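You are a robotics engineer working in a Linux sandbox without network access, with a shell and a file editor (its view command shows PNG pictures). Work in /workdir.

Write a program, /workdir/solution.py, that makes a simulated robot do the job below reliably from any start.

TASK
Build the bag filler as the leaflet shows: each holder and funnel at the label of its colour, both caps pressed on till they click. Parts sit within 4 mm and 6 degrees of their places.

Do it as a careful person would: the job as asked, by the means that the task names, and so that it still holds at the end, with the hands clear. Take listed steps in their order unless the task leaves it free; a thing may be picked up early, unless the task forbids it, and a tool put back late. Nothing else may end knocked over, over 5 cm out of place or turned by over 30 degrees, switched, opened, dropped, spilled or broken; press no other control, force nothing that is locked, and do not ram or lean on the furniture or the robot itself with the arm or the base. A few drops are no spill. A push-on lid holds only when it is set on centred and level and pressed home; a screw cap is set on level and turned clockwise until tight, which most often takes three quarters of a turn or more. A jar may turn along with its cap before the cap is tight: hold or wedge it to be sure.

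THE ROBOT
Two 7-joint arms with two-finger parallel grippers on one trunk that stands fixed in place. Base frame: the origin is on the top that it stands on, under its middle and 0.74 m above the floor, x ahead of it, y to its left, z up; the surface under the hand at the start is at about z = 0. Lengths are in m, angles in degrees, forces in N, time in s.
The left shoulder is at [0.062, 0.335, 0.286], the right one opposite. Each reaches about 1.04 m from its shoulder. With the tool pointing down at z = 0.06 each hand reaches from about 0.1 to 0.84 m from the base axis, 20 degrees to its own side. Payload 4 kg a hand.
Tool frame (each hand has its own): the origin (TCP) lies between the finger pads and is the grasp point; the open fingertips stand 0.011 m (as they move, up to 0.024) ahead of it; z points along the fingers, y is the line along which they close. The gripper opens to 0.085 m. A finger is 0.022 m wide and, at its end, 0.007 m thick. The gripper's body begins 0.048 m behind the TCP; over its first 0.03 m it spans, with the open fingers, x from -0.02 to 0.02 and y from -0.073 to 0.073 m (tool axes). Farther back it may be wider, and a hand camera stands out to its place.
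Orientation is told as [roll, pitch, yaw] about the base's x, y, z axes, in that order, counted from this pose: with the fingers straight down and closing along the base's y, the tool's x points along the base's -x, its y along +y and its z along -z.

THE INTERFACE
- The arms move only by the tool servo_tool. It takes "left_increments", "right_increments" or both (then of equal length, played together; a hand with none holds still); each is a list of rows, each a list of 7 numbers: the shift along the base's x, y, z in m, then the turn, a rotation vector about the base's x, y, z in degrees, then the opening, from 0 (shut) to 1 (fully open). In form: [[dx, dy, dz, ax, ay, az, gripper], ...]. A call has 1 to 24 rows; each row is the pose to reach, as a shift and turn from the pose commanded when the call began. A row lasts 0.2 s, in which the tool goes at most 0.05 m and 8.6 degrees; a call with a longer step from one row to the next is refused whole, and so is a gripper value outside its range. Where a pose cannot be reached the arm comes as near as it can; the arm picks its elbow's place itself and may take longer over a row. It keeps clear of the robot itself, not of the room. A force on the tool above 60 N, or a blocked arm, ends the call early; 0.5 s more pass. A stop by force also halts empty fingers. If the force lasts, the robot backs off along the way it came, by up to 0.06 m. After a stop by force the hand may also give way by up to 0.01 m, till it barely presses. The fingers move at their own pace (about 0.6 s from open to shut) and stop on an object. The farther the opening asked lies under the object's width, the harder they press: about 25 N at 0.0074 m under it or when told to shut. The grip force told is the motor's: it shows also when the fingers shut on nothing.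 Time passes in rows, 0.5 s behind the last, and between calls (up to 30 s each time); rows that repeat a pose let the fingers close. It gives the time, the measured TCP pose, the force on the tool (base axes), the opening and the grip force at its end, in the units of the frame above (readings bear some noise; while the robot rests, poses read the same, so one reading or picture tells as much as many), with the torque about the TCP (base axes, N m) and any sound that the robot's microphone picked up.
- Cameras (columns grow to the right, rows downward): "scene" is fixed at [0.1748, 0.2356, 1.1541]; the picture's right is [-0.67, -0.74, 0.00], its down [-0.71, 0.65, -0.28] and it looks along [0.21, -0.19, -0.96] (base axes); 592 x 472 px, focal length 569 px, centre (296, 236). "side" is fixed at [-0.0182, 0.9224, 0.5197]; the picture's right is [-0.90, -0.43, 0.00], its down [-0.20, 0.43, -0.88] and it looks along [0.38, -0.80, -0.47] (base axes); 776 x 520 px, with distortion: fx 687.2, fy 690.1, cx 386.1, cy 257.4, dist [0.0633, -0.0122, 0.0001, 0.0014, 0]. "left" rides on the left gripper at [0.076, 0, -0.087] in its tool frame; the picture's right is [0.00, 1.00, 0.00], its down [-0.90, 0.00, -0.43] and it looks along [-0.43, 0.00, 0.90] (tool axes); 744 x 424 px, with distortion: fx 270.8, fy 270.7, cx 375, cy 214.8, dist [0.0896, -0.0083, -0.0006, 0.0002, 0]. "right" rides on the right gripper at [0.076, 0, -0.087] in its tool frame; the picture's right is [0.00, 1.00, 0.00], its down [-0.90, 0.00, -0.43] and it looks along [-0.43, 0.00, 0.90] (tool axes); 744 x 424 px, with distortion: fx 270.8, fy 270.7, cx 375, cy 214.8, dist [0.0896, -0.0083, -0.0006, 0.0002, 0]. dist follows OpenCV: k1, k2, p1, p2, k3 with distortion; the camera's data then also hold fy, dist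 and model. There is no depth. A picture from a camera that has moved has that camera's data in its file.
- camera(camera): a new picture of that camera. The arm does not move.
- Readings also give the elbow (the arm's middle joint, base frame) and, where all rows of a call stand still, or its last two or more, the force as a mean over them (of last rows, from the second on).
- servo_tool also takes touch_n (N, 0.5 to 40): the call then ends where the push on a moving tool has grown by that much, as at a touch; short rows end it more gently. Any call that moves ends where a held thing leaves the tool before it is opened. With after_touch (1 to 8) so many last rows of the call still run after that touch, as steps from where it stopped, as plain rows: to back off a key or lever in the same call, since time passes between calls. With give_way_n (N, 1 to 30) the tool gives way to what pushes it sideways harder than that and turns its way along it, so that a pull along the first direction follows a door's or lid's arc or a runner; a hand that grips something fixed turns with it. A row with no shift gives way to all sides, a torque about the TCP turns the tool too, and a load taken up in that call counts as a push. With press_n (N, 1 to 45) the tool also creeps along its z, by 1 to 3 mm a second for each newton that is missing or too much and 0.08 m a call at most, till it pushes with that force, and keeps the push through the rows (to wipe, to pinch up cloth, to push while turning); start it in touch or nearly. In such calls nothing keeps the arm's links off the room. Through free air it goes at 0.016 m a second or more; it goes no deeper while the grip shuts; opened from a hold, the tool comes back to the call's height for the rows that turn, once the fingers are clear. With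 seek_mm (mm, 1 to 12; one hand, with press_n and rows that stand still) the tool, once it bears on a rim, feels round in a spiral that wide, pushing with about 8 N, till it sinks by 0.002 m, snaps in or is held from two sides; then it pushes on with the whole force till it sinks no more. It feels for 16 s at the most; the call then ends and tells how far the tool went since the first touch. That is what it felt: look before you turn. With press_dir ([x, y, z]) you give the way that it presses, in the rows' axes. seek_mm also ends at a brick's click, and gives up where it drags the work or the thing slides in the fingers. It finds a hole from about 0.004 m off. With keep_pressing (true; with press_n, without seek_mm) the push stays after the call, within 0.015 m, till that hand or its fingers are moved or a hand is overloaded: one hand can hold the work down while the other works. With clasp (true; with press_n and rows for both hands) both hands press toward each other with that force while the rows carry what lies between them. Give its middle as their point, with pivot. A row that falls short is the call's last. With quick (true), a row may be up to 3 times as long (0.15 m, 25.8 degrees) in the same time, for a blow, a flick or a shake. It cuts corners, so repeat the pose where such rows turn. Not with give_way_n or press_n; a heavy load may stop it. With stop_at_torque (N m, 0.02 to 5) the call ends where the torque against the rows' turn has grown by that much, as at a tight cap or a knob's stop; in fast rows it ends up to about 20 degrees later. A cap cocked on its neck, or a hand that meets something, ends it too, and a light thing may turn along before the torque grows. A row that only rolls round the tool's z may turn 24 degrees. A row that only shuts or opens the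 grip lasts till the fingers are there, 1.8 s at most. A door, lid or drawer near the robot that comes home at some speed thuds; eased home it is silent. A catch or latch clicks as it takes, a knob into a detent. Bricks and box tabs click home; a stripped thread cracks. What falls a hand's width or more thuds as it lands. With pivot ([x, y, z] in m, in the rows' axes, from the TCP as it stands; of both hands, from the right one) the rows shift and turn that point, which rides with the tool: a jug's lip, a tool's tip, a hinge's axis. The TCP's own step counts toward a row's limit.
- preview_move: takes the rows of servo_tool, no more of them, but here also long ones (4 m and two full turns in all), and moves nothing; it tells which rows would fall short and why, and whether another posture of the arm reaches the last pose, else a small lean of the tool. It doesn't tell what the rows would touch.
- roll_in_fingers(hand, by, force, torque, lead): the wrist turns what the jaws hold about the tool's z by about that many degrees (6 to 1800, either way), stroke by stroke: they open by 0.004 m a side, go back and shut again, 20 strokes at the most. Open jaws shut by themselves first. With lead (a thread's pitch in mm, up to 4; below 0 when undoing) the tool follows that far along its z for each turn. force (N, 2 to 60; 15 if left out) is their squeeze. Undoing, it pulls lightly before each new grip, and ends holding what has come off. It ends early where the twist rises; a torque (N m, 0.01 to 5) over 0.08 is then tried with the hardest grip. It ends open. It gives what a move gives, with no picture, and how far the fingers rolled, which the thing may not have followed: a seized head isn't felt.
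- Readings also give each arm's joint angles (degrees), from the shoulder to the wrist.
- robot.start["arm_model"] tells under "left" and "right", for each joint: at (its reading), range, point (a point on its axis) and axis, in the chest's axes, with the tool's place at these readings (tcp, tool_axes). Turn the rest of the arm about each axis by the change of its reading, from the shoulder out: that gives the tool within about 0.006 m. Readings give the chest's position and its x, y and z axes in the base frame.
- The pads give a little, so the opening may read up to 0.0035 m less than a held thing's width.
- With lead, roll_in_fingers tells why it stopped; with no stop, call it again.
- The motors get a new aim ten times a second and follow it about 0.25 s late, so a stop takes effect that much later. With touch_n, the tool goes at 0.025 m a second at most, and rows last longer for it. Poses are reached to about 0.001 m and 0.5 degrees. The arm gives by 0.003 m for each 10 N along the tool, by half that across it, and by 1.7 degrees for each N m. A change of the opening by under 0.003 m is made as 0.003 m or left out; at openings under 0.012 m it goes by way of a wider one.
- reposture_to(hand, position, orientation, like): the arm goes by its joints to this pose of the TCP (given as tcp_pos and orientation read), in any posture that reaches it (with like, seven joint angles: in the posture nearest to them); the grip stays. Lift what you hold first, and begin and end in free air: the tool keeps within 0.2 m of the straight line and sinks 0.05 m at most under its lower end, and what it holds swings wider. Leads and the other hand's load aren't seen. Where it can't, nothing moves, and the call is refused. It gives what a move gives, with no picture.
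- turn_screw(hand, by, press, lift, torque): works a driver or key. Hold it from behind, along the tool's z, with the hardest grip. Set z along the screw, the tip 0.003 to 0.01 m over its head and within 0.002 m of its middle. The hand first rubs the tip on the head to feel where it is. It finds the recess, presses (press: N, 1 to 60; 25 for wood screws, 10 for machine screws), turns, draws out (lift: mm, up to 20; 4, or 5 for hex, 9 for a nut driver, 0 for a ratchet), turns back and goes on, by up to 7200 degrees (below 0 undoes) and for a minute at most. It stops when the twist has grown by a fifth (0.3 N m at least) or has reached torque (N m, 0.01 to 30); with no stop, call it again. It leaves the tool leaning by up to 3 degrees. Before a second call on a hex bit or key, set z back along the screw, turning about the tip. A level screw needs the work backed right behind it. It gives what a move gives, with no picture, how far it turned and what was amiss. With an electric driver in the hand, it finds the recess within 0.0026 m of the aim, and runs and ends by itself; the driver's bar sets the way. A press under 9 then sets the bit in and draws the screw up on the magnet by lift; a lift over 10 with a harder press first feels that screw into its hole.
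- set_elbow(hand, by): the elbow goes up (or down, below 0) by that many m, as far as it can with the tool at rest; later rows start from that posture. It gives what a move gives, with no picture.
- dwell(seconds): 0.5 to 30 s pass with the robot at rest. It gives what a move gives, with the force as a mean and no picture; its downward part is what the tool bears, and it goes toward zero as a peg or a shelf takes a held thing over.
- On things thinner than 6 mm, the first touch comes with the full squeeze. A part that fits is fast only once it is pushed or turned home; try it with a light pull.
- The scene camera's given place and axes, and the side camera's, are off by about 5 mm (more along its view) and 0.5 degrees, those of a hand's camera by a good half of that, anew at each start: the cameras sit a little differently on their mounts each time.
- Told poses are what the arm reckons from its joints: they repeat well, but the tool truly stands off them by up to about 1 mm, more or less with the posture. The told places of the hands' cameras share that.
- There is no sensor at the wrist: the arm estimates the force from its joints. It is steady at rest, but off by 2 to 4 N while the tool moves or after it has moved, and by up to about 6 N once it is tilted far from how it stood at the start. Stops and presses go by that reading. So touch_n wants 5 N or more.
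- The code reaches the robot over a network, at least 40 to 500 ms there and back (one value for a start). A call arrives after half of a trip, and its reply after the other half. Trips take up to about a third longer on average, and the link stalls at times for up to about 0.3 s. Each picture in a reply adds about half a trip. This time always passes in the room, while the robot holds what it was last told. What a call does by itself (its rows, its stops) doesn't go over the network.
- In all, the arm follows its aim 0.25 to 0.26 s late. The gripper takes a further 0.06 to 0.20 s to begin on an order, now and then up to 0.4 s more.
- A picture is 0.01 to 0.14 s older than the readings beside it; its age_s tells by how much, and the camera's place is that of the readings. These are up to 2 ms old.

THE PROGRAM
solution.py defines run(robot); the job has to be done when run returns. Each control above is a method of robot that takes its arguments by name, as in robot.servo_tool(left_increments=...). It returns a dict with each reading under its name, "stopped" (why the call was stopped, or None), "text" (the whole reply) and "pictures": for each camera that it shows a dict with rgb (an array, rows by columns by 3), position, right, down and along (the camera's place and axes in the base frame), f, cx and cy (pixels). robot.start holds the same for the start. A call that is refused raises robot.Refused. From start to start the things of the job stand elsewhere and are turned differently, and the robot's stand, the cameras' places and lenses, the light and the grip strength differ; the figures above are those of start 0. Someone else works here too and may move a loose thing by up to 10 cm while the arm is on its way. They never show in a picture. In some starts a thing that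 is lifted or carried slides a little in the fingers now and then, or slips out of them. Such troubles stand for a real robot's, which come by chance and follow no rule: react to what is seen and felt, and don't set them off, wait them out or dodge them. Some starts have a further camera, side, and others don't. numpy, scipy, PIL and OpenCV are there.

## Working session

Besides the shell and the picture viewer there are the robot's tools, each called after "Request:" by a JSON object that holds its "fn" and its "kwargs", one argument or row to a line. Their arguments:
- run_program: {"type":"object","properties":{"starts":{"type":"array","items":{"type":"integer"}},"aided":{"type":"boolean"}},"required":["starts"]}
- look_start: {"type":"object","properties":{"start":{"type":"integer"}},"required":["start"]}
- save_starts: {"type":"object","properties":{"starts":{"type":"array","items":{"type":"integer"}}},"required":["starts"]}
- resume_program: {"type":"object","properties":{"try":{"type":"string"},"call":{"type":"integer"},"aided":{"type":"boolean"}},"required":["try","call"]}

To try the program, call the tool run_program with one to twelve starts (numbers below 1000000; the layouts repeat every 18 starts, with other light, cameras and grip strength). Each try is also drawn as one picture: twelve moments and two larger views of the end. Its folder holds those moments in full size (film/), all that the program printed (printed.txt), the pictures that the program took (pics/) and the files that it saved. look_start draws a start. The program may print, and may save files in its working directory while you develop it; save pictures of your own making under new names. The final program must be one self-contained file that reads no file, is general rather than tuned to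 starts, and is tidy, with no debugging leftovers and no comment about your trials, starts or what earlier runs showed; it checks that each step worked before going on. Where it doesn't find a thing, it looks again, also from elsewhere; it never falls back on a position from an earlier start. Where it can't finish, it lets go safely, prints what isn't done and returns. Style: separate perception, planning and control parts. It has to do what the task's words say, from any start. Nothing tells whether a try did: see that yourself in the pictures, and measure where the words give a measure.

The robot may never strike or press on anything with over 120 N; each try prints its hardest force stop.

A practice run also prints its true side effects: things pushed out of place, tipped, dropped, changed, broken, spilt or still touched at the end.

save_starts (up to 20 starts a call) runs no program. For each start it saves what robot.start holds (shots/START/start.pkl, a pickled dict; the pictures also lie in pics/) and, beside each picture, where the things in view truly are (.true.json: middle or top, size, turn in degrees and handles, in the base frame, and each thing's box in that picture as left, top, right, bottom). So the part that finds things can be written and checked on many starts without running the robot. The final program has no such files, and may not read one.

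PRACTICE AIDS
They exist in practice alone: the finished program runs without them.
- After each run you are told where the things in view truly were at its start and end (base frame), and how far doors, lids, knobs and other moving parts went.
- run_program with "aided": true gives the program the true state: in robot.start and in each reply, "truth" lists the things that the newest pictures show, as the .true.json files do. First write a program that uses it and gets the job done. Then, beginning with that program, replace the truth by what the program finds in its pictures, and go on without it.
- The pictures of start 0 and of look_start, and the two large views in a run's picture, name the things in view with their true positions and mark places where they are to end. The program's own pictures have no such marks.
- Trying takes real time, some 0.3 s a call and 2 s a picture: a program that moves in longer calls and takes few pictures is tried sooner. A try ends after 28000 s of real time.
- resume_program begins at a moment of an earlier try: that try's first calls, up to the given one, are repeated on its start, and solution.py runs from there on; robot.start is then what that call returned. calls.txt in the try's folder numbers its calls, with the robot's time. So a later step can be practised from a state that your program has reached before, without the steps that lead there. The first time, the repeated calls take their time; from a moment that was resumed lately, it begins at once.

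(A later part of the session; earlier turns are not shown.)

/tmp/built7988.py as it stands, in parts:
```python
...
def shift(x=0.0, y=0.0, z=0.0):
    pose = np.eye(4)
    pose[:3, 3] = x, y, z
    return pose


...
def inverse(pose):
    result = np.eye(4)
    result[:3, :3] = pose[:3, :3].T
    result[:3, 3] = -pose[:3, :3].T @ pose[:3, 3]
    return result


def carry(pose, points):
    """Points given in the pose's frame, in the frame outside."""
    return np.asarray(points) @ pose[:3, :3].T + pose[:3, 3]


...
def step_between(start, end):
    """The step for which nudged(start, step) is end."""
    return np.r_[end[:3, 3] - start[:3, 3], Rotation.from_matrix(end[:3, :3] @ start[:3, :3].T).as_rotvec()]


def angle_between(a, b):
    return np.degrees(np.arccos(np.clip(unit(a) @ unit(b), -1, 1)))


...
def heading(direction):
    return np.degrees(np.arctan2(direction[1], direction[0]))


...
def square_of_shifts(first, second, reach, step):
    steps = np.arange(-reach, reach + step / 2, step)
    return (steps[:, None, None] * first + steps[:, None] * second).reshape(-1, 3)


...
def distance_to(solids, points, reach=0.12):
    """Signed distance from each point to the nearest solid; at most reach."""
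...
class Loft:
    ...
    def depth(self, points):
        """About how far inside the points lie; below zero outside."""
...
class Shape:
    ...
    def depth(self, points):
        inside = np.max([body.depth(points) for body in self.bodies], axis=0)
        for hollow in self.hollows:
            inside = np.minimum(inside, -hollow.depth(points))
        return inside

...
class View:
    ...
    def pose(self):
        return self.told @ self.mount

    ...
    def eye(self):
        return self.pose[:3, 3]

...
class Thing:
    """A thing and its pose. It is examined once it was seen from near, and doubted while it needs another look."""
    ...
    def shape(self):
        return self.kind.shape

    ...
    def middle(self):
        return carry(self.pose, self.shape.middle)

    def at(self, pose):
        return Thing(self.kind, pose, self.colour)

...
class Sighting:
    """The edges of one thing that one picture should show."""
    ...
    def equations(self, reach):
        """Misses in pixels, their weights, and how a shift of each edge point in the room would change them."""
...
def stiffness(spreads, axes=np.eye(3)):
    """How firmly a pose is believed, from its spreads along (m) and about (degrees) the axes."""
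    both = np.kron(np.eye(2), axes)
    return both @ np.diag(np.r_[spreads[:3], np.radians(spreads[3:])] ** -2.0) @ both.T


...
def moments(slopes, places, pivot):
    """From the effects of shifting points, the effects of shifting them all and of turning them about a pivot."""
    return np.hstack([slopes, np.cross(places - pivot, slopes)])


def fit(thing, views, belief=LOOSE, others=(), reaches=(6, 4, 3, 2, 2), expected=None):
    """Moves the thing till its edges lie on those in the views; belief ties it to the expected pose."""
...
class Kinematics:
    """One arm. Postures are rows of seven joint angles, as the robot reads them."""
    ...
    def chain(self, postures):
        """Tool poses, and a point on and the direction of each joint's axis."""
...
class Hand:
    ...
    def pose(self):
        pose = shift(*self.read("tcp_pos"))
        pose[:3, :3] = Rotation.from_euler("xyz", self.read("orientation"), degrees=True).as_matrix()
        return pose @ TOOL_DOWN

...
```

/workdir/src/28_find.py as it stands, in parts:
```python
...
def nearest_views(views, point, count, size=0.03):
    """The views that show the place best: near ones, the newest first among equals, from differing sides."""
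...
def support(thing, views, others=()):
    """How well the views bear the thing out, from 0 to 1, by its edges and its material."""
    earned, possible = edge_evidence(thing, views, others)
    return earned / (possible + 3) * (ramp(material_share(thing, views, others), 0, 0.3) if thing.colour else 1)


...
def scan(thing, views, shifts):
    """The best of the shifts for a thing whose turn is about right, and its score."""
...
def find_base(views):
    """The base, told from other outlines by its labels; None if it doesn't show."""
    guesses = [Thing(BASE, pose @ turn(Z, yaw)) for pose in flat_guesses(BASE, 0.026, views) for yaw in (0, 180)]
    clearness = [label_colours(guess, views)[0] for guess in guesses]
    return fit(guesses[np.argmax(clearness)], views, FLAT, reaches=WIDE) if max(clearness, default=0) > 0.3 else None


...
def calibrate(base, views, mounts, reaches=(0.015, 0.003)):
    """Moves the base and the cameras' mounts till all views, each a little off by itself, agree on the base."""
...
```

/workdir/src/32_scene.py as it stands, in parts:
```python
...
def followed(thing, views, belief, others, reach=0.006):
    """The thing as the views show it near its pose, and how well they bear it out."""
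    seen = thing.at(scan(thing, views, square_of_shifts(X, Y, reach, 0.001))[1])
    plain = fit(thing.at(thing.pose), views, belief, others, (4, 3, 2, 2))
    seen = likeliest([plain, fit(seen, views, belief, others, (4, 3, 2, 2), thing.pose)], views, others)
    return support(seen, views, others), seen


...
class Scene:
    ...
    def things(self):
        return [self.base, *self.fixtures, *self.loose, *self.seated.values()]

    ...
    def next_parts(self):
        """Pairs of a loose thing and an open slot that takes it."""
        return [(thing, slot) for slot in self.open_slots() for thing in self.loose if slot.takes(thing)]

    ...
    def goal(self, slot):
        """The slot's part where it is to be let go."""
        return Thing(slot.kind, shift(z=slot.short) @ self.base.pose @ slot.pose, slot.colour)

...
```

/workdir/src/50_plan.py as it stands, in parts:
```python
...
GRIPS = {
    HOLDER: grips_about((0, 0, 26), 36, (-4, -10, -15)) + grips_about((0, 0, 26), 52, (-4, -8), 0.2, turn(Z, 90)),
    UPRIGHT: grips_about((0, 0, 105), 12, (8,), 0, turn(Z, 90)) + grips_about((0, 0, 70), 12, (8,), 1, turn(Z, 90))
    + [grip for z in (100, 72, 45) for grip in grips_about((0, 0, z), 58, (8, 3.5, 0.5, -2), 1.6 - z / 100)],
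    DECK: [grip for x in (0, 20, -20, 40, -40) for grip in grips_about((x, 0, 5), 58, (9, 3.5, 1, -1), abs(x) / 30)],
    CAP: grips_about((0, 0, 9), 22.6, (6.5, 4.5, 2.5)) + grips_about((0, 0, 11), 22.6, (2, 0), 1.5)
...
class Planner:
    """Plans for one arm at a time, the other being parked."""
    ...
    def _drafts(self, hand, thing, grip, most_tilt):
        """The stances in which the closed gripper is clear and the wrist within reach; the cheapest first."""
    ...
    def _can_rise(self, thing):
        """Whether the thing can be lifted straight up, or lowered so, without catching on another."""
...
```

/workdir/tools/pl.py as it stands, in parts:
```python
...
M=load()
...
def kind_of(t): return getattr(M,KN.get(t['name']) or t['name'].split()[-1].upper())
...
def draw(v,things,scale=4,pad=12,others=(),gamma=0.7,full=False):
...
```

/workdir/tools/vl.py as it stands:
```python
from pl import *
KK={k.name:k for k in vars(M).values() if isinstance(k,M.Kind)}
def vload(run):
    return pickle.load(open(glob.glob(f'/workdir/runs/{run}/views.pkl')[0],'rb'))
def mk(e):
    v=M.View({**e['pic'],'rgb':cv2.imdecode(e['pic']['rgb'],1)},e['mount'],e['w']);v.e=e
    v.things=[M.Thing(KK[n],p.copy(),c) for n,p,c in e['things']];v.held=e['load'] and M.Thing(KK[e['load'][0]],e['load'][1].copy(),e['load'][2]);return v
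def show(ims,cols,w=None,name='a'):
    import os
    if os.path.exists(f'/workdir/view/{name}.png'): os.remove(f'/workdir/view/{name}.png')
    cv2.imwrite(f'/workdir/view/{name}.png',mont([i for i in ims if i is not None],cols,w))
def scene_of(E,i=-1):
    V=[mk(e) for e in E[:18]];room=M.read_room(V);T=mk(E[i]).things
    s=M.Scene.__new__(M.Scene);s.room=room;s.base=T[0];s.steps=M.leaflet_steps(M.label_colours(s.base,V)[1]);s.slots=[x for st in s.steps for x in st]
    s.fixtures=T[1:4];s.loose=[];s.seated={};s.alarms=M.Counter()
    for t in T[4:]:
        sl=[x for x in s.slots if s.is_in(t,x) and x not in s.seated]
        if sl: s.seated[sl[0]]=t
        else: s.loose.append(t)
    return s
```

View /workdir/runs/020_start31/film.png

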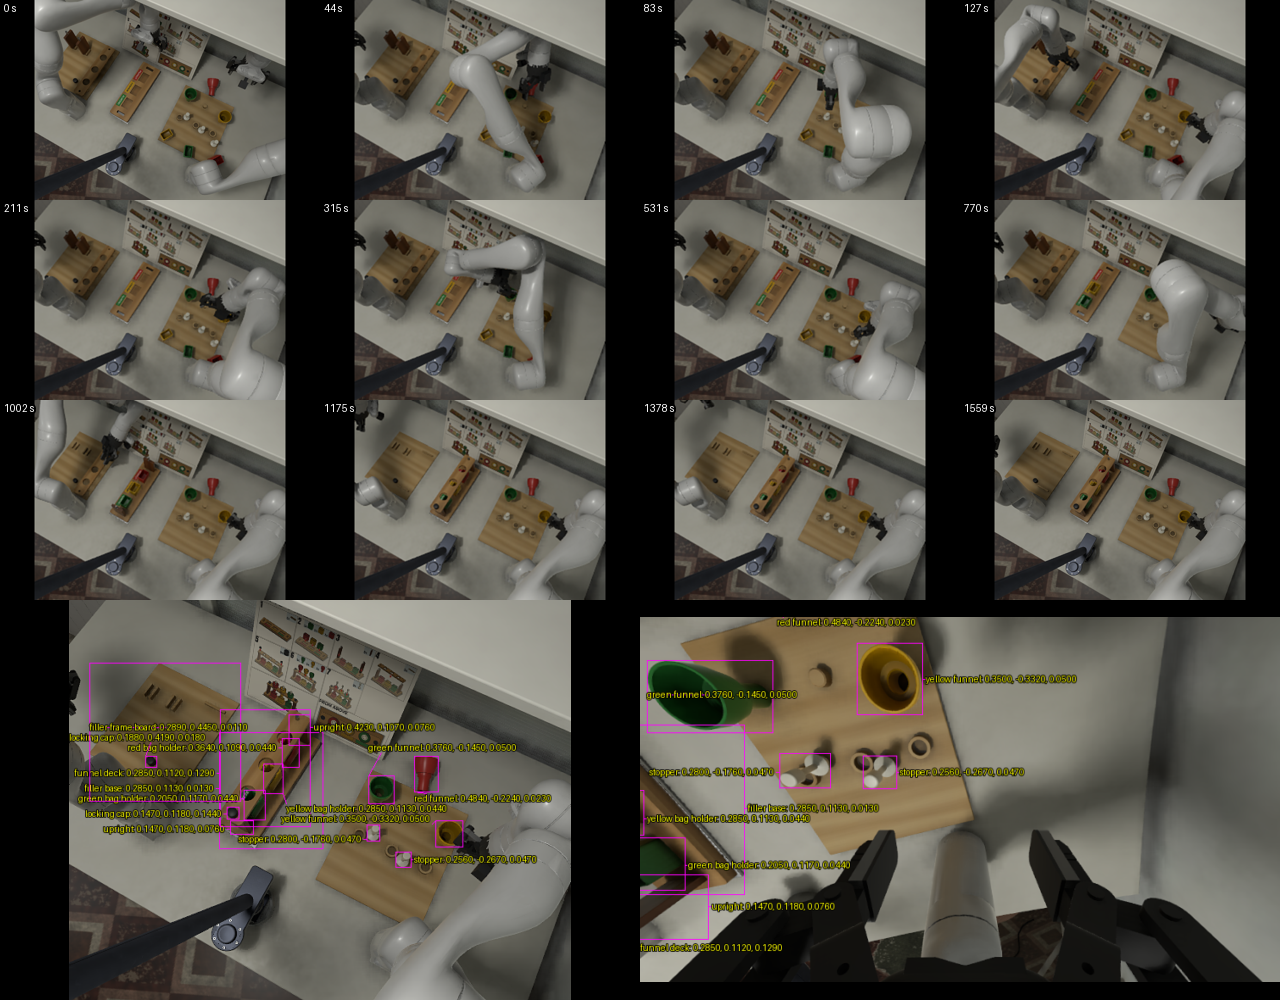

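```bash
cd /workdir; export OMP_NUM_THREADS=1; cat > tools/t_b.py <<'EOF'
from vl import *
E=vload('020_start31');s=scene_of(E,-1);print(s.room,[x.name for x in s.seated])
(thing,slot),=s.next_parts();goal=s.goal(slot);print(thing.middle,goal.middle)
P=M.Planner(s,[thing])
print('rise goal',P._can_rise(goal),'rise thing',P._can_rise(thing),'occ',M.distance_to(P.loose,M.carry(goal.pose,goal.shape.points)).min())
path=M.carry(goal.pose,goal.shape.points[::4])+np.arange(0,0.16,0.003)[:,None,None]*M.Z
for o in P.things:
    d=o.shape.depth(M.carry(M.inverse(o.pose),path)).max(1)
    if d.max()>-0.01: print(o.kind.name,o.middle.round(3),(d[:12]*1000).round(1))
for h in M.HANDS:
  print(h,[(i,len(P._drafts(h,goal,g,68)),len(P._drafts(h,thing,g,68))) for i,g in enumerate(M.GRIPS[M.CAP][:24]) if P._drafts(h,goal,g,68)])
EOF
python3 tools/t_b.py
```

```text
Room(back=np.float64(0.6635000000000001), side=np.float64(-0.6465000000000002)) ['yellow holder', 'green holder', 'red holder', 'first upright', 'second upright', 'deck', 'second cap']
[ 0.68216455  0.52263843 -0.00381697] [0.42271008 0.10798286 0.14835866]
rise goal True rise thing True occ 0.12
upright [0.423 0.108 0.076] [ -0.3  -0.3  -1.1  -2.   -5.   -8.  -11.  -14.  -17.  -20.  -23.  -26. ]
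deck [0.286 0.113 0.129] [ -4.8  -7.8 -10.8 -13.8 -16.8 -19.8 -22.8 -25.8 -28.8 -31.8 -34.8 -37.8]
left [(8, 18, 0), (9, 24, 0), (10, 24, 0), (11, 24, 0), (12, 24, 0), (13, 24, 0), (14, 18, 0)]
right [(8, 15, 0), (9, 20, 0), (10, 24, 0), (11, 24, 0), (12, 24, 0), (13, 20, 0), (14, 15, 0)]
```

```bash
cd /workdir; export OMP_NUM_THREADS=1; grep -n "REVISE\|IDENT" runs/020_start31/log.txt | cut -c1-330 | head -14; cat > tools/t_b.py <<'EOF'
from vl import *
E=vload('020_start31');s=scene_of(E,-1)
(thing,slot),=s.next_parts()
V=[mk(e) for e in E]
print(M.angle_between(thing.pose[:3,2],M.Z))
n=M.nearest_views(V[:50],thing.middle,3)
true=M.Thing(M.CAP,M.shift(0.188,0.419,0.008),'black')
n2=M.nearest_views(V[:24],true.middle,3)
print([V.index(v) for v in n],[V.index(v) for v in n2],M.support(M.fit(true,n2),n2))
show([draw(v,[thing],1,full=True,gamma=0.7) for v in n[:2]]+[draw(v,[true],1,full=True) for v in n2[:2]],2)
EOF
python3 tools/t_b.py
```

```text
73:REVISE 18 views cpu 79 gone [] new [('funnel', [0.489, -0.225, 0.024], 0.43, 'err[4.5, -1.3, 0.7] tilt 75.9/77', np.True_), ('funnel', [0.353, -0.335, 0.05], 0.49, 'err[2.6, -2.8, -0.2] tilt 0.0/0', np.True_), ('funnel', [0.379, -0.146, 0.05], 0.47, 'err[3.3, -0.9, -0.2] tilt 0.0/0', np.True_), ('holder', [0.158, -0.131, 0.03
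123:IDENT funnel True 4 views [ 0.487 -0.225  0.023] sup 0.51 err[3.2, -0.9, 0.1] tilt 77.5/77 cpu 17
146:IDENT funnel True 4 views [ 0.353 -0.334  0.05 ] sup 0.53 err[3.2, -2.0, -0.2] tilt 0.0/0 cpu 15
156:IDENT funnel True 4 views [ 0.38  -0.145  0.05 ] sup 0.55 err[3.6, 0.4, -0.2] tilt 0.0/0 cpu 14
168:IDENT holder True 4 views [ 0.158 -0.128  0.034] sup 0.66 err[2.0, 1.9, 0.0] tilt 0.0/0 dyaw 0.3 cpu 4
190:IDENT holder True 4 views [ 0.136 -0.254  0.034] sup 0.45 err[1.8, 0.3, 0.0] tilt 0.0/0 dyaw 0.2 cpu 26
202:IDENT cap True 1 views [0.66  0.526 0.021] sup 0.51 err[472.5, 106.7, 3.3] tilt 127.9/0 cpu 2
203:REVISE 45 views cpu 1 gone [] new [] missing []
217:IDENT holder True 4 views [ 0.159 -0.383  0.031] sup 0.57 err[2.5, -1.4, -1.1] tilt 12.4/13 dyaw -0.5 cpu 31
218:REVISE 4 views cpu 0 gone [] new [] missing []
548:IDENT cap True 2 views [0.678 0.523 0.002] sup 0.51 err[489.9, 103.7, -16.4] tilt 55.9/0 cpu 4
549:REVISE 2 views cpu 0 gone [] new [] missing []
565:IDENT cap True 2 views [0.676 0.523 0.005] sup 0.46 err[487.8, 104.1, -13.1] tilt 55.1/0 cpu 3
566:REVISE 2 views cpu 0 gone [] new [] missing []
52.7436936406541
[44, 17] [16, 14, 12] 0.4101832758980104
```

View /workdir/view/a.png

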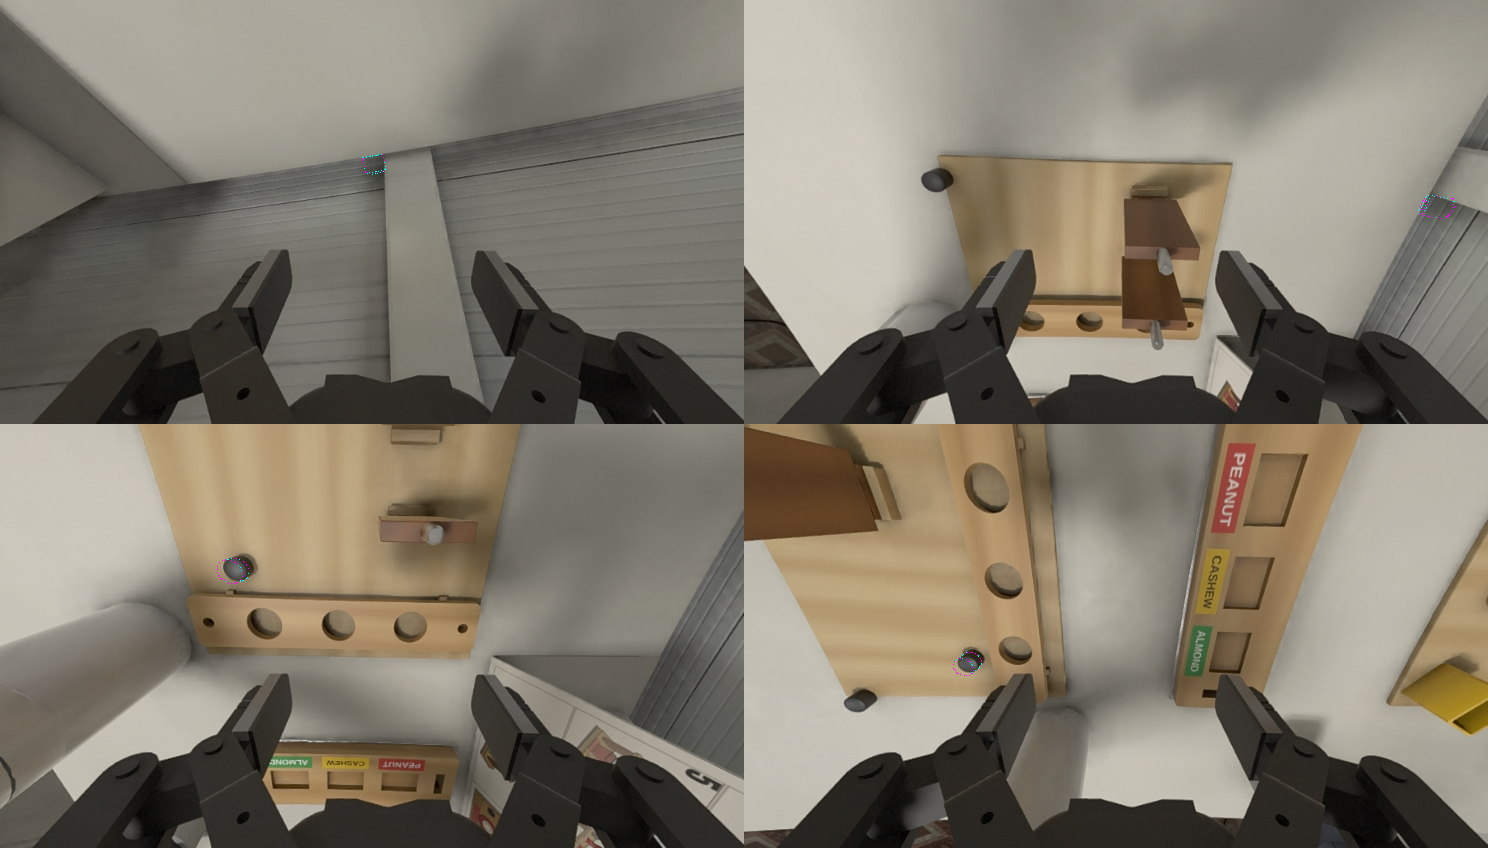

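```bash
cd /workdir; export OMP_NUM_THREADS=1; cat > tools/t_cal.py <<'EOF'
from vl import *
import sys
np.set_printoptions(precision=2,suppress=True,linewidth=150)
def fresh(E,n):
    mounts={h:np.eye(4) for h in M.HANDS};V=[]
    for e in E[:n]:
        v=mk(e);v.mount=mounts[e['hand']];V.append(v)
    return V,mounts
def ms(mounts): return {h:M.step_between(np.eye(4),m)*[1e3,1e3,1e3,57.3,57.3,57.3] for h,m in mounts.items()}
if __name__=='__main__':
  for run in sys.argv[1:]:
    E=vload(run);V,mounts=fresh(E,24)
    t=[t for e in E[:24] for t in e['truth'] if t['name']=='filler base'][0]
    base=M.find_base(V[:18]);print(run,'base err',(base.middle-t['centre'])*1e3,M.heading(base.pose[:,0]),t['yaw'])
    M.calibrate(base,V[:18],list(mounts.values()));print(ms(mounts),(base.middle-t['centre'])*1e3)
    M.calibrate(base,V,list(mounts.values()),(0.006,0.002));print(ms(mounts),(base.middle-t['centre'])*1e3)
    print([(i,v.e['hand'][0],len(M.Sighting(v,base)),round(M.support(base,[v]),2)) for i,v in enumerate(V) if len(M.Sighting(v,base))>30])
    print(ms({e['hand']:e['mount'] for e in E[24:]}))
EOF
python3 tools/t_cal.py 020_start31 020_start30 020_start34 020_start18 020_start19 020_start20 2>&1 | sed 's/np.float64//g; s/array//g'
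```

```text
020_start31 base err [ 6.34 -0.78  0.39] 178.1084001706064 178.0
{'left': ([-3.67,  1.69, -6.39, -0.14,  0.17, -0.54]), 'right': ([ 0.24,  0.66,  0.01, -0.42,  0.35, -0.41])} [ 1.58 -0.27  0.97]
{'left': ([-4.11,  2.18, -6.54, -0.03,  0.15, -0.48]), 'right': ([-1.14,  0.8 ,  0.55, -0.47,  0.47, -0.37])} [1.23 0.36 0.88]
[(0, 'r', 138, (0.51)), (1, 'r', 675, (0.39)), (2, 'r', 660, (0.67)), (3, 'r', 769, (0.71)), (4, 'r', 766, (0.64)), (6, 'r', 119, (0.3)), (7, 'r', 516, (0.53)), (8, 'r', 586, (0.65)), (9, 'l', 721, (0.8)), (10, 'l', 576, (0.85)), (13, 'l', 440, (0.75)), (14, 'l', 777, (0.82)), (15, 'l', 699, (0.79)), (16, 'l', 468, (0.74)), (17, 'l', 43, (0.12)), (18, 'l', 1089, (0.67)), (19, 'l', 949, (0.8)), (20, 'l', 892, (0.75)), (21, 'r', 786, (0.6)), (22, 'r', 1164, (0.66)), (23, 'r', 768, (0.59))]
{'right': ([-1.14,  0.8 ,  0.55, -0.47,  0.47, -0.37]), 'left': ([-4.11,  2.18, -6.54, -0.03,  0.15, -0.48])}
020_start30 base err [3.42 2.57 1.8 ] 122.95631456431138 123.0
{'left': ([ 1.75, -2.24, -2.93, -0.01, -0.32,  0.31]), 'right': ([ 4.93,  0.99,  0.33,  0.05,  0.2 , -0.03])} [ 1.13 -0.43  1.01]
{'left': ([ 1.71, -2.06, -2.68, -0.02, -0.36,  0.27]), 'right': ([ 4.9 ,  0.78,  0.66, -0.03,  0.22, -0.07])} [ 0.83 -0.34  0.94]
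[(0, 'r', 154, (0.62)), (1, 'r', 727, (0.77)), (2, 'r', 665, (0.77)), (3, 'r', 908, (0.82)), (4, 'r', 665, (0.71)), (6, 'r', 502, (0.7)), (7, 'r', 769, (0.81)), (8, 'l', 790, (0.84)), (9, 'l', 566, (0.85)), (10, 'l', 139, (0.48)), (12, 'l', 526, (0.84)), (13, 'l', 992, (0.81)), (14, 'l', 842, (0.82)), (15, 'l', 623, (0.83)), (16, 'l', 299, (0.78)), (17, 'l', 1113, (0.47)), (18, 'l', 729, (0.78)), (19, 'l', 1333, (0.73)), (20, 'r', 812, (0.79)), (21, 'r', 1089, (0.82)), (22, 'r', 748, (0.76)), (23, 'l', 1040, (0.72))]
{'left': ([ 1.73, -2.32, -2.6 , -0.05, -0.35,  0.29]), 'right': ([ 4.89,  0.81,  0.68, -0.03,  0.22, -0.05])}
020_start34 base err [ 1.04 -0.13  1.56] -121.1172337410282 -121.0
{'left': ([-0.37,  0.92,  2.49,  0.11, -0.01, -0.26]), 'right': ([-0.98,  0.94, -2.03, -0.11,  0.34,  0.16])} [-0.13  0.37  0.99]
{'left': ([-0.37,  0.56,  2.69,  0.05, -0.01, -0.26]), 'right': ([ 0.02,  0.79, -1.81, -0.12,  0.21,  0.15])} [-0.14  0.26  0.98]
[(0, 'r', 200, (0.61)), (1, 'r', 687, (0.83)), (2, 'r', 919, (0.77)), (3, 'r', 861, (0.78)), (4, 'r', 600, (0.63)), (6, 'r', 150, (0.42)), (7, 'r', 496, (0.65)), (8, 'r', 754, (0.79)), (9, 'l', 777, (0.74)), (10, 'l', 684, (0.75)), (13, 'l', 282, (0.75)), (14, 'l', 738, (0.84)), (15, 'l', 853, (0.76)), (16, 'l', 658, (0.77)), (17, 'l', 318, (0.76)), (18, 'l', 775, (0.83)), (19, 'l', 1325, (0.71)), (20, 'l', 769, (0.81)), (21, 'r', 1300, (0.73)), (22, 'r', 737, (0.8)), (23, 'r', 1340, (0.73))]
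{'right': ([ 0.02,  0.79, -1.81, -0.12,  0.21,  0.15]), 'left': ([-0.37,  0.56,  2.69,  0.05, -0.01, -0.26])}
020_start18 base err [-1.65  0.93  2.67] -154.3434704319539 -154.0
{'left': ([-4.58, -0.66, -0.91, -0.06,  0.23,  0.24]), 'right': ([ 1.96, -4.6 ,  2.07, -0.43, -0.19,  0.09])} [-0.13 -0.03  1.02]
{'left': ([-4.53, -1.01, -0.78, -0.06,  0.26,  0.24]), 'right': ([ 1.68, -4.51,  1.74, -0.4 , -0.16,  0.12])} [ 0.14 -0.05  1.03]
[(0, 'r', 481, (0.72)), (1, 'r', 745, (0.85)), (2, 'r', 686, (0.88)), (3, 'r', 647, (0.89)), (4, 'r', 862, (0.84)), (5, 'r', 307, (0.75)), (6, 'r', 468, (0.65)), (7, 'r', 612, (0.87)), (8, 'r', 864, (0.81)), (9, 'l', 558, (0.8)), (10, 'l', 272, (0.67)), (14, 'l', 826, (0.87)), (15, 'l', 595, (0.85)), (16, 'l', 479, (0.74)), (18, 'l', 760, (0.86)), (19, 'l', 1259, (0.77)), (20, 'l', 762, (0.78)), (21, 'r', 1060, (0.77)), (22, 'r', 769, (0.82)), (23, 'r', 1245, (0.81))]
{'right': ([ 1.68, -4.51,  1.74, -0.4 , -0.16,  0.12]), 'left': ([-4.53, -1.01, -0.78, -0.06,  0.26,  0.24])}
020_start19 base err [-0.57  1.21  0.93] 34.11084127974079 34.0
{'left': ([-1.26,  0.51, -3.65,  0.1 ,  0.07,  0.04]), 'right': ([ 0.91, -0.48,  1.17,  0.1 , -0.11, -0.05])} [0.03 0.17 0.99]
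{'left': ([-1.33,  0.03, -3.43,  0.03,  0.09,  0.02]), 'right': ([ 0.22, -0.64,  0.89,  0.11, -0.05, -0.07])} [0.31 0.23 0.96]
[(0, 'r', 209, (0.56)), (1, 'r', 558, (0.74)), (2, 'r', 763, (0.79)), (3, 'r', 940, (0.72)), (4, 'r', 619, (0.78)), (5, 'r', 45, (0.45)), (6, 'r', 46, (0.36)), (7, 'r', 512, (0.71)), (8, 'r', 664, (0.8)), (9, 'l', 717, (0.62)), (10, 'l', 717, (0.66)), (13, 'l', 492, (0.67)), (14, 'l', 745, (0.73)), (15, 'l', 738, (0.72)), (16, 'l', 640, (0.69)), (17, 'l', 326, (0.32)), (18, 'l', 754, (0.81)), (19, 'l', 1237, (0.74)), (20, 'l', 768, (0.78)), (21, 'r', 1016, (0.76)), (22, 'r', 799, (0.79)), (23, 'r', 1174, (0.68))]
{'right': ([ 0.22, -0.64,  0.89,  0.11, -0.05, -0.07]), 'left': ([-1.33,  0.03, -3.43,  0.03,  0.09,  0.02])}
020_start20 base err [-0.51  0.43  0.03] -94.59981717657313 -95.0
{'left': ([ 0.17, -0.17,  2.  , -0.01,  0.33,  0.01]), 'right': ([-2.63,  0.9 , -3.94, -0.05, -0.21,  0.03])} [-0.56  0.34  0.99]
{'left': ([ 0.07,  0.24,  1.85,  0.08,  0.35, -0.  ]), 'right': ([-2.71,  0.56, -4.06, -0.08, -0.21,  0.03])} [-0.41  0.19  1.04]
[(0, 'r', 401, (0.73)), (1, 'r', 762, (0.86)), (2, 'r', 693, (0.83)), (3, 'r', 976, (0.83)), (4, 'r', 795, (0.7)), (5, 'r', 198, (0.82)), (6, 'r', 205, (0.48)), (7, 'r', 480, (0.71)), (8, 'r', 631, (0.8)), (9, 'l', 714, (0.85)), (10, 'l', 631, (0.82)), (13, 'l', 410, (0.81)), (14, 'l', 867, (0.86)), (15, 'l', 694, (0.83)), (16, 'l', 459, (0.81)), (17, 'l', 171, (0.74)), (18, 'l', 749, (0.88)), (19, 'l', 1064, (0.79)), (20, 'l', 993, (0.76)), (21, 'r', 1247, (0.75)), (22, 'r', 760, (0.83)), (23, 'r', 1054, (0.78))]
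{'right': ([-2.71,  0.56, -4.06, -0.08, -0.21,  0.03]), 'left': ([ 0.07,  0.24,  1.85,  0.08,  0.35, -0.  ])}
```

```bash
cd /workdir; export OMP_NUM_THREADS=1; cat > tools/t_b.py <<'EOF'
from t_cal import *
E=vload('020_start31');V,mounts=fresh(E,24)
t=[t for e in E[:24] for t in e['truth'] if t['name']=='filler base'][0]
base=M.find_base(V[:18])
M.calibrate(base,V[:18],list(mounts.values()))
for i in range(5):
    M.calibrate(base,V,list(mounts.values()),(0.006,0.002));print(ms(mounts),(base.middle-t['centre'])*1e3,np.array([M.support(base,[V[i]]) for i in (1,2,3,4,7,8,21,22,23)]))
for i in (1,2,3,4,7,8,21,22,23):
    v=V[i];seen=M.fit(base.at(M.scan(base,[v],M.square_of_shifts(M.X,M.Y,0.015,0.0015))[1]),[v],M.ROUGHLY_FLAT)
    print(i,M.step_between(base.pose,seen.pose)*[1e3,1e3,1e3,57.3,57.3,57.3],round(M.support(seen,[v]),2),M.heading(v.pose[:,0]).round())
print(E[0]['pic']['f'],E[0]['pic'].get('fy'),E[0]['pic']['dist'])
show([draw(V[i],[base],2.2,full=False) for i in (1,21)],2)
EOF
python3 tools/t_b.py | sed 's/np.float64//g; s/array//g'
```

```text
{'left': ([-4.11,  2.18, -6.54, -0.03,  0.15, -0.48]), 'right': ([-1.14,  0.8 ,  0.55, -0.47,  0.47, -0.37])} [1.23 0.36 0.88] [0.39 0.67 0.71 0.64 0.53 0.65 0.6  0.66 0.59]
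{'left': ([-4.12,  2.18, -6.53, -0.04,  0.16, -0.48]), 'right': ([-1.14,  0.79,  0.55, -0.47,  0.47, -0.37])} [1.23 0.36 0.88] [0.4  0.67 0.71 0.65 0.53 0.65 0.61 0.66 0.59]
{'left': ([-4.12,  2.18, -6.54, -0.04,  0.16, -0.48]), 'right': ([-1.14,  0.79,  0.55, -0.47,  0.47, -0.37])} [1.23 0.36 0.88] [0.4  0.67 0.71 0.65 0.53 0.65 0.6  0.66 0.59]
{'left': ([-4.12,  2.17, -6.53, -0.04,  0.16, -0.48]), 'right': ([-1.14,  0.79,  0.55, -0.47,  0.47, -0.37])} [1.23 0.36 0.88] [0.39 0.67 0.71 0.65 0.53 0.65 0.6  0.66 0.59]
{'left': ([-4.12,  2.17, -6.54, -0.04,  0.16, -0.48]), 'right': ([-1.14,  0.79,  0.55, -0.47,  0.47, -0.37])} [1.23 0.36 0.88] [0.39 0.67 0.71 0.64 0.53 0.65 0.6  0.66 0.59]
1 [-0.6  -1.   -1.92 -0.04  0.1   0.39] 0.7 -89.0
2 [-0.26 -1.07 -1.19 -0.06  0.1   0.28] 0.74 -90.0
3 [ 0.63  1.34 -0.5   0.05  0.03  0.02] 0.73 -89.0
4 [ 0.71  0.43  0.18  0.1  -0.18 -0.2 ] 0.67 -89.0
7 [1.16 0.72 0.98 0.14 0.08 0.28] 0.52 -179.0
8 [ 0.87  1.9   0.37  0.06 -0.02 -0.24] 0.68 -179.0
21 [ 0.89  1.16  0.19  0.   -0.01 -0.  ] 0.79 -107.0
22 [1.07 0.49 0.04 0.06 0.01 0.02] 0.74 -27.0
23 [ 1.41  0.8   0.25  0.03 -0.1  -0.09] 0.8 54.0
270.8 270.7 [ 0.09 -0.01 -0.    0.    0.  ]
```

View /workdir/view/a.png

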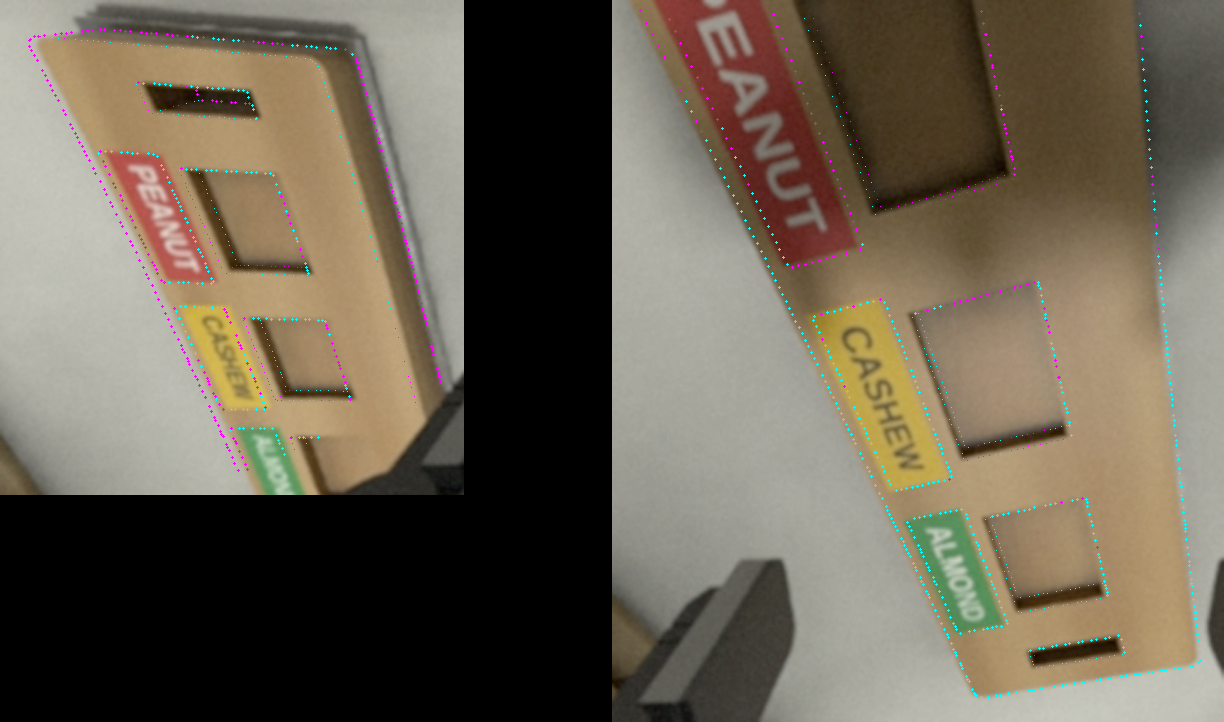

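```bash
cd /workdir; export OMP_NUM_THREADS=1; cat > tools/t_kin.py <<'EOF'
from t_cal import *
# which error model explains the views: mount only, or mount + joint offsets
def analyse(run,n=46):
    E=vload(run);n=min(n,len(E));V=[mk(e) for e in E[:n]]
    mount={e['hand']:e['mount'] for e in E[30:]}
    for v in V: v.mount=mount[v.e['hand']]
    T=mk(E[-1]).things[:3]  # base, boards
    first=[i for i,e in enumerate(E) if e['tag']=='take'][0];V=V[:first];things=[t for t in mk(E[first]).things if t.kind not in (M.LEAFLET,)]
    tr={}
    for e in E[:first]:
        for t in e['truth']: tr[t['name'],tuple(t['centre'])]=t
    good=[]
    for th in things:
        c=[t for t in tr.values() if kind_of(t) is th.kind]
        if not c or th.kind in M.BOARDS: continue
        t=min(c,key=lambda t:np.linalg.norm(th.middle-t['centre']));d=np.array(t['centre'])-th.middle
        if np.linalg.norm(d)<0.008: d[2]=0;good.append(th.at(M.shift(*d)@th.pose))
    for hand in M.HANDS:
        arm=M.Kinematics(hand);rows=[];rhs=[];ws=[]
        for v in V:
            if v.e['hand']!=hand: continue
            _,pts,dirs=arm.chain(v.e['q'][hand])
            for th in good:
                if np.linalg.norm(th.middle-v.eye)>0.42 or len(M.Sighting(v,th,good))<40: continue
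                sc,seen=M.followed(th,[v],M.stiffness((0.01,0.01,0.0002,0.05,0.05,0.5)),good,0.005)
                if sc<0.6: continue
                s=M.Sighting(v,seen,[g for g in good if g is not th]);m,w,sl,pl=s.equations(2);m+=(sl*(pl-M.carry(th.pose,s.points))).sum(1)
                A=-M.moments(sl,pl,v.eye)@np.kron(np.eye(2),v.told[:3,:3]);B=np.column_stack([-(sl*np.cross(dirs[0,j],pl-pts[0,j])).sum(1) for j in range(7)])
                rows.append(np.hstack([A,B]));rhs.append(m);ws.append(w*min(1,60/len(m)))
        A,b,w=np.vstack(rows),np.concatenate(rhs),np.concatenate(ws);out=[f'{run} {hand} n={len(rows)} rms {np.sqrt((w*b*b).sum()/w.sum()):.2f}']
        for k in (6,13):
            P=np.diag(np.r_[[0.003**-2]*3,[np.radians(0.3)**-2]*3,[np.radians(0.2)**-2]*7][:k]);x=np.linalg.solve((A[:,:k].T*w)@A[:,:k]+P,(A[:,:k].T*w)@b);r=b-A[:,:k]@x
            out.append(f'| {np.sqrt((w*r*r).sum()/w.sum()):.2f} '+str(x*np.r_[[1e3]*3,[57.3]*10][:k]))
        print(*out)
for r in sys.argv[1:]: analyse(r)
EOF
python3 tools/t_kin.py 020_start31 020_start30 020_start19 020_start18 | sed 's/  */ /g'
```

```text
020_start31 left n=17 rms 0.74 | 0.48 [ 0.78 0.09 -0.1 -0.09 -0.09 0.09] | 0.37 [ 0.69 -0.14 0.12 -0.17 -0. 0.06 0.07 0.01 0.02 0.03 0.04 -0.1 0.02]
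020_start31 right n=101 rms 3.39 | 3.14 [ 0.71 -1.28 -0.46 -0.49 -0.16 0.31] | 0.68 [ 0.42 0.73 -1.1 0.11 -0.22 0.22 0.1 -0.02 -0.18 0.24 0.13 0.02 -0.09]
020_start30 left n=22 rms 1.25 | 1.18 [ 0.63 0.96 -0.14 0.15 -0.03 -0.08] | 0.42 [ 0.17 0.02 -0.02 0.09 -0.04 -0.12 -0.09 -0.07 -0.19 0.06 0.05 0.1 -0.03]
020_start30 right n=30 rms 0.87 | 0.65 [ 0.05 -0.43 -0.21 -0.12 -0.01 -0.19] | 0.40 [ 0. -0.12 0.16 -0.07 -0.08 -0.12 0.12 0.1 0.13 -0.17 0.04 0.19 0.04]
020_start19 left n=14 rms 0.57 | 0.47 [-0.34 -0.22 0.29 -0.05 0.1 0.04] | 0.40 [-0.29 -0.09 0.06 -0.02 0.07 -0.02 0.05 0.05 -0.03 0.01 0.01 -0.02 -0.03]
020_start19 right n=32 rms 0.72 | 0.56 [-0. 0.35 0.1 -0. -0.06 0.07] | 0.42 [ 0.08 1.18 -0.59 0.14 -0.04 -0. -0.04 0.13 -0.05 -0.03 -0.03 -0.01 -0. ]
020_start18 left n=13 rms 0.73 | 0.64 [-0.5 -0.34 0.2 -0.12 0.08 -0.07] | 0.29 [-0.34 -0.18 -0.11 -0.03 -0. -0.11 0. 0.02 -0.09 0.05 -0.02 -0.02 -0.06]
020_start18 right n=42 rms 1.02 | 0.86 [-0.59 0.87 -0.25 0.13 0.06 -0.05] | 0.38 [-0.52 0.35 0.36 0.04 0.09 -0.06 0.01 0.02 0.01 -0.12 0.02 0.05 0.08]
```

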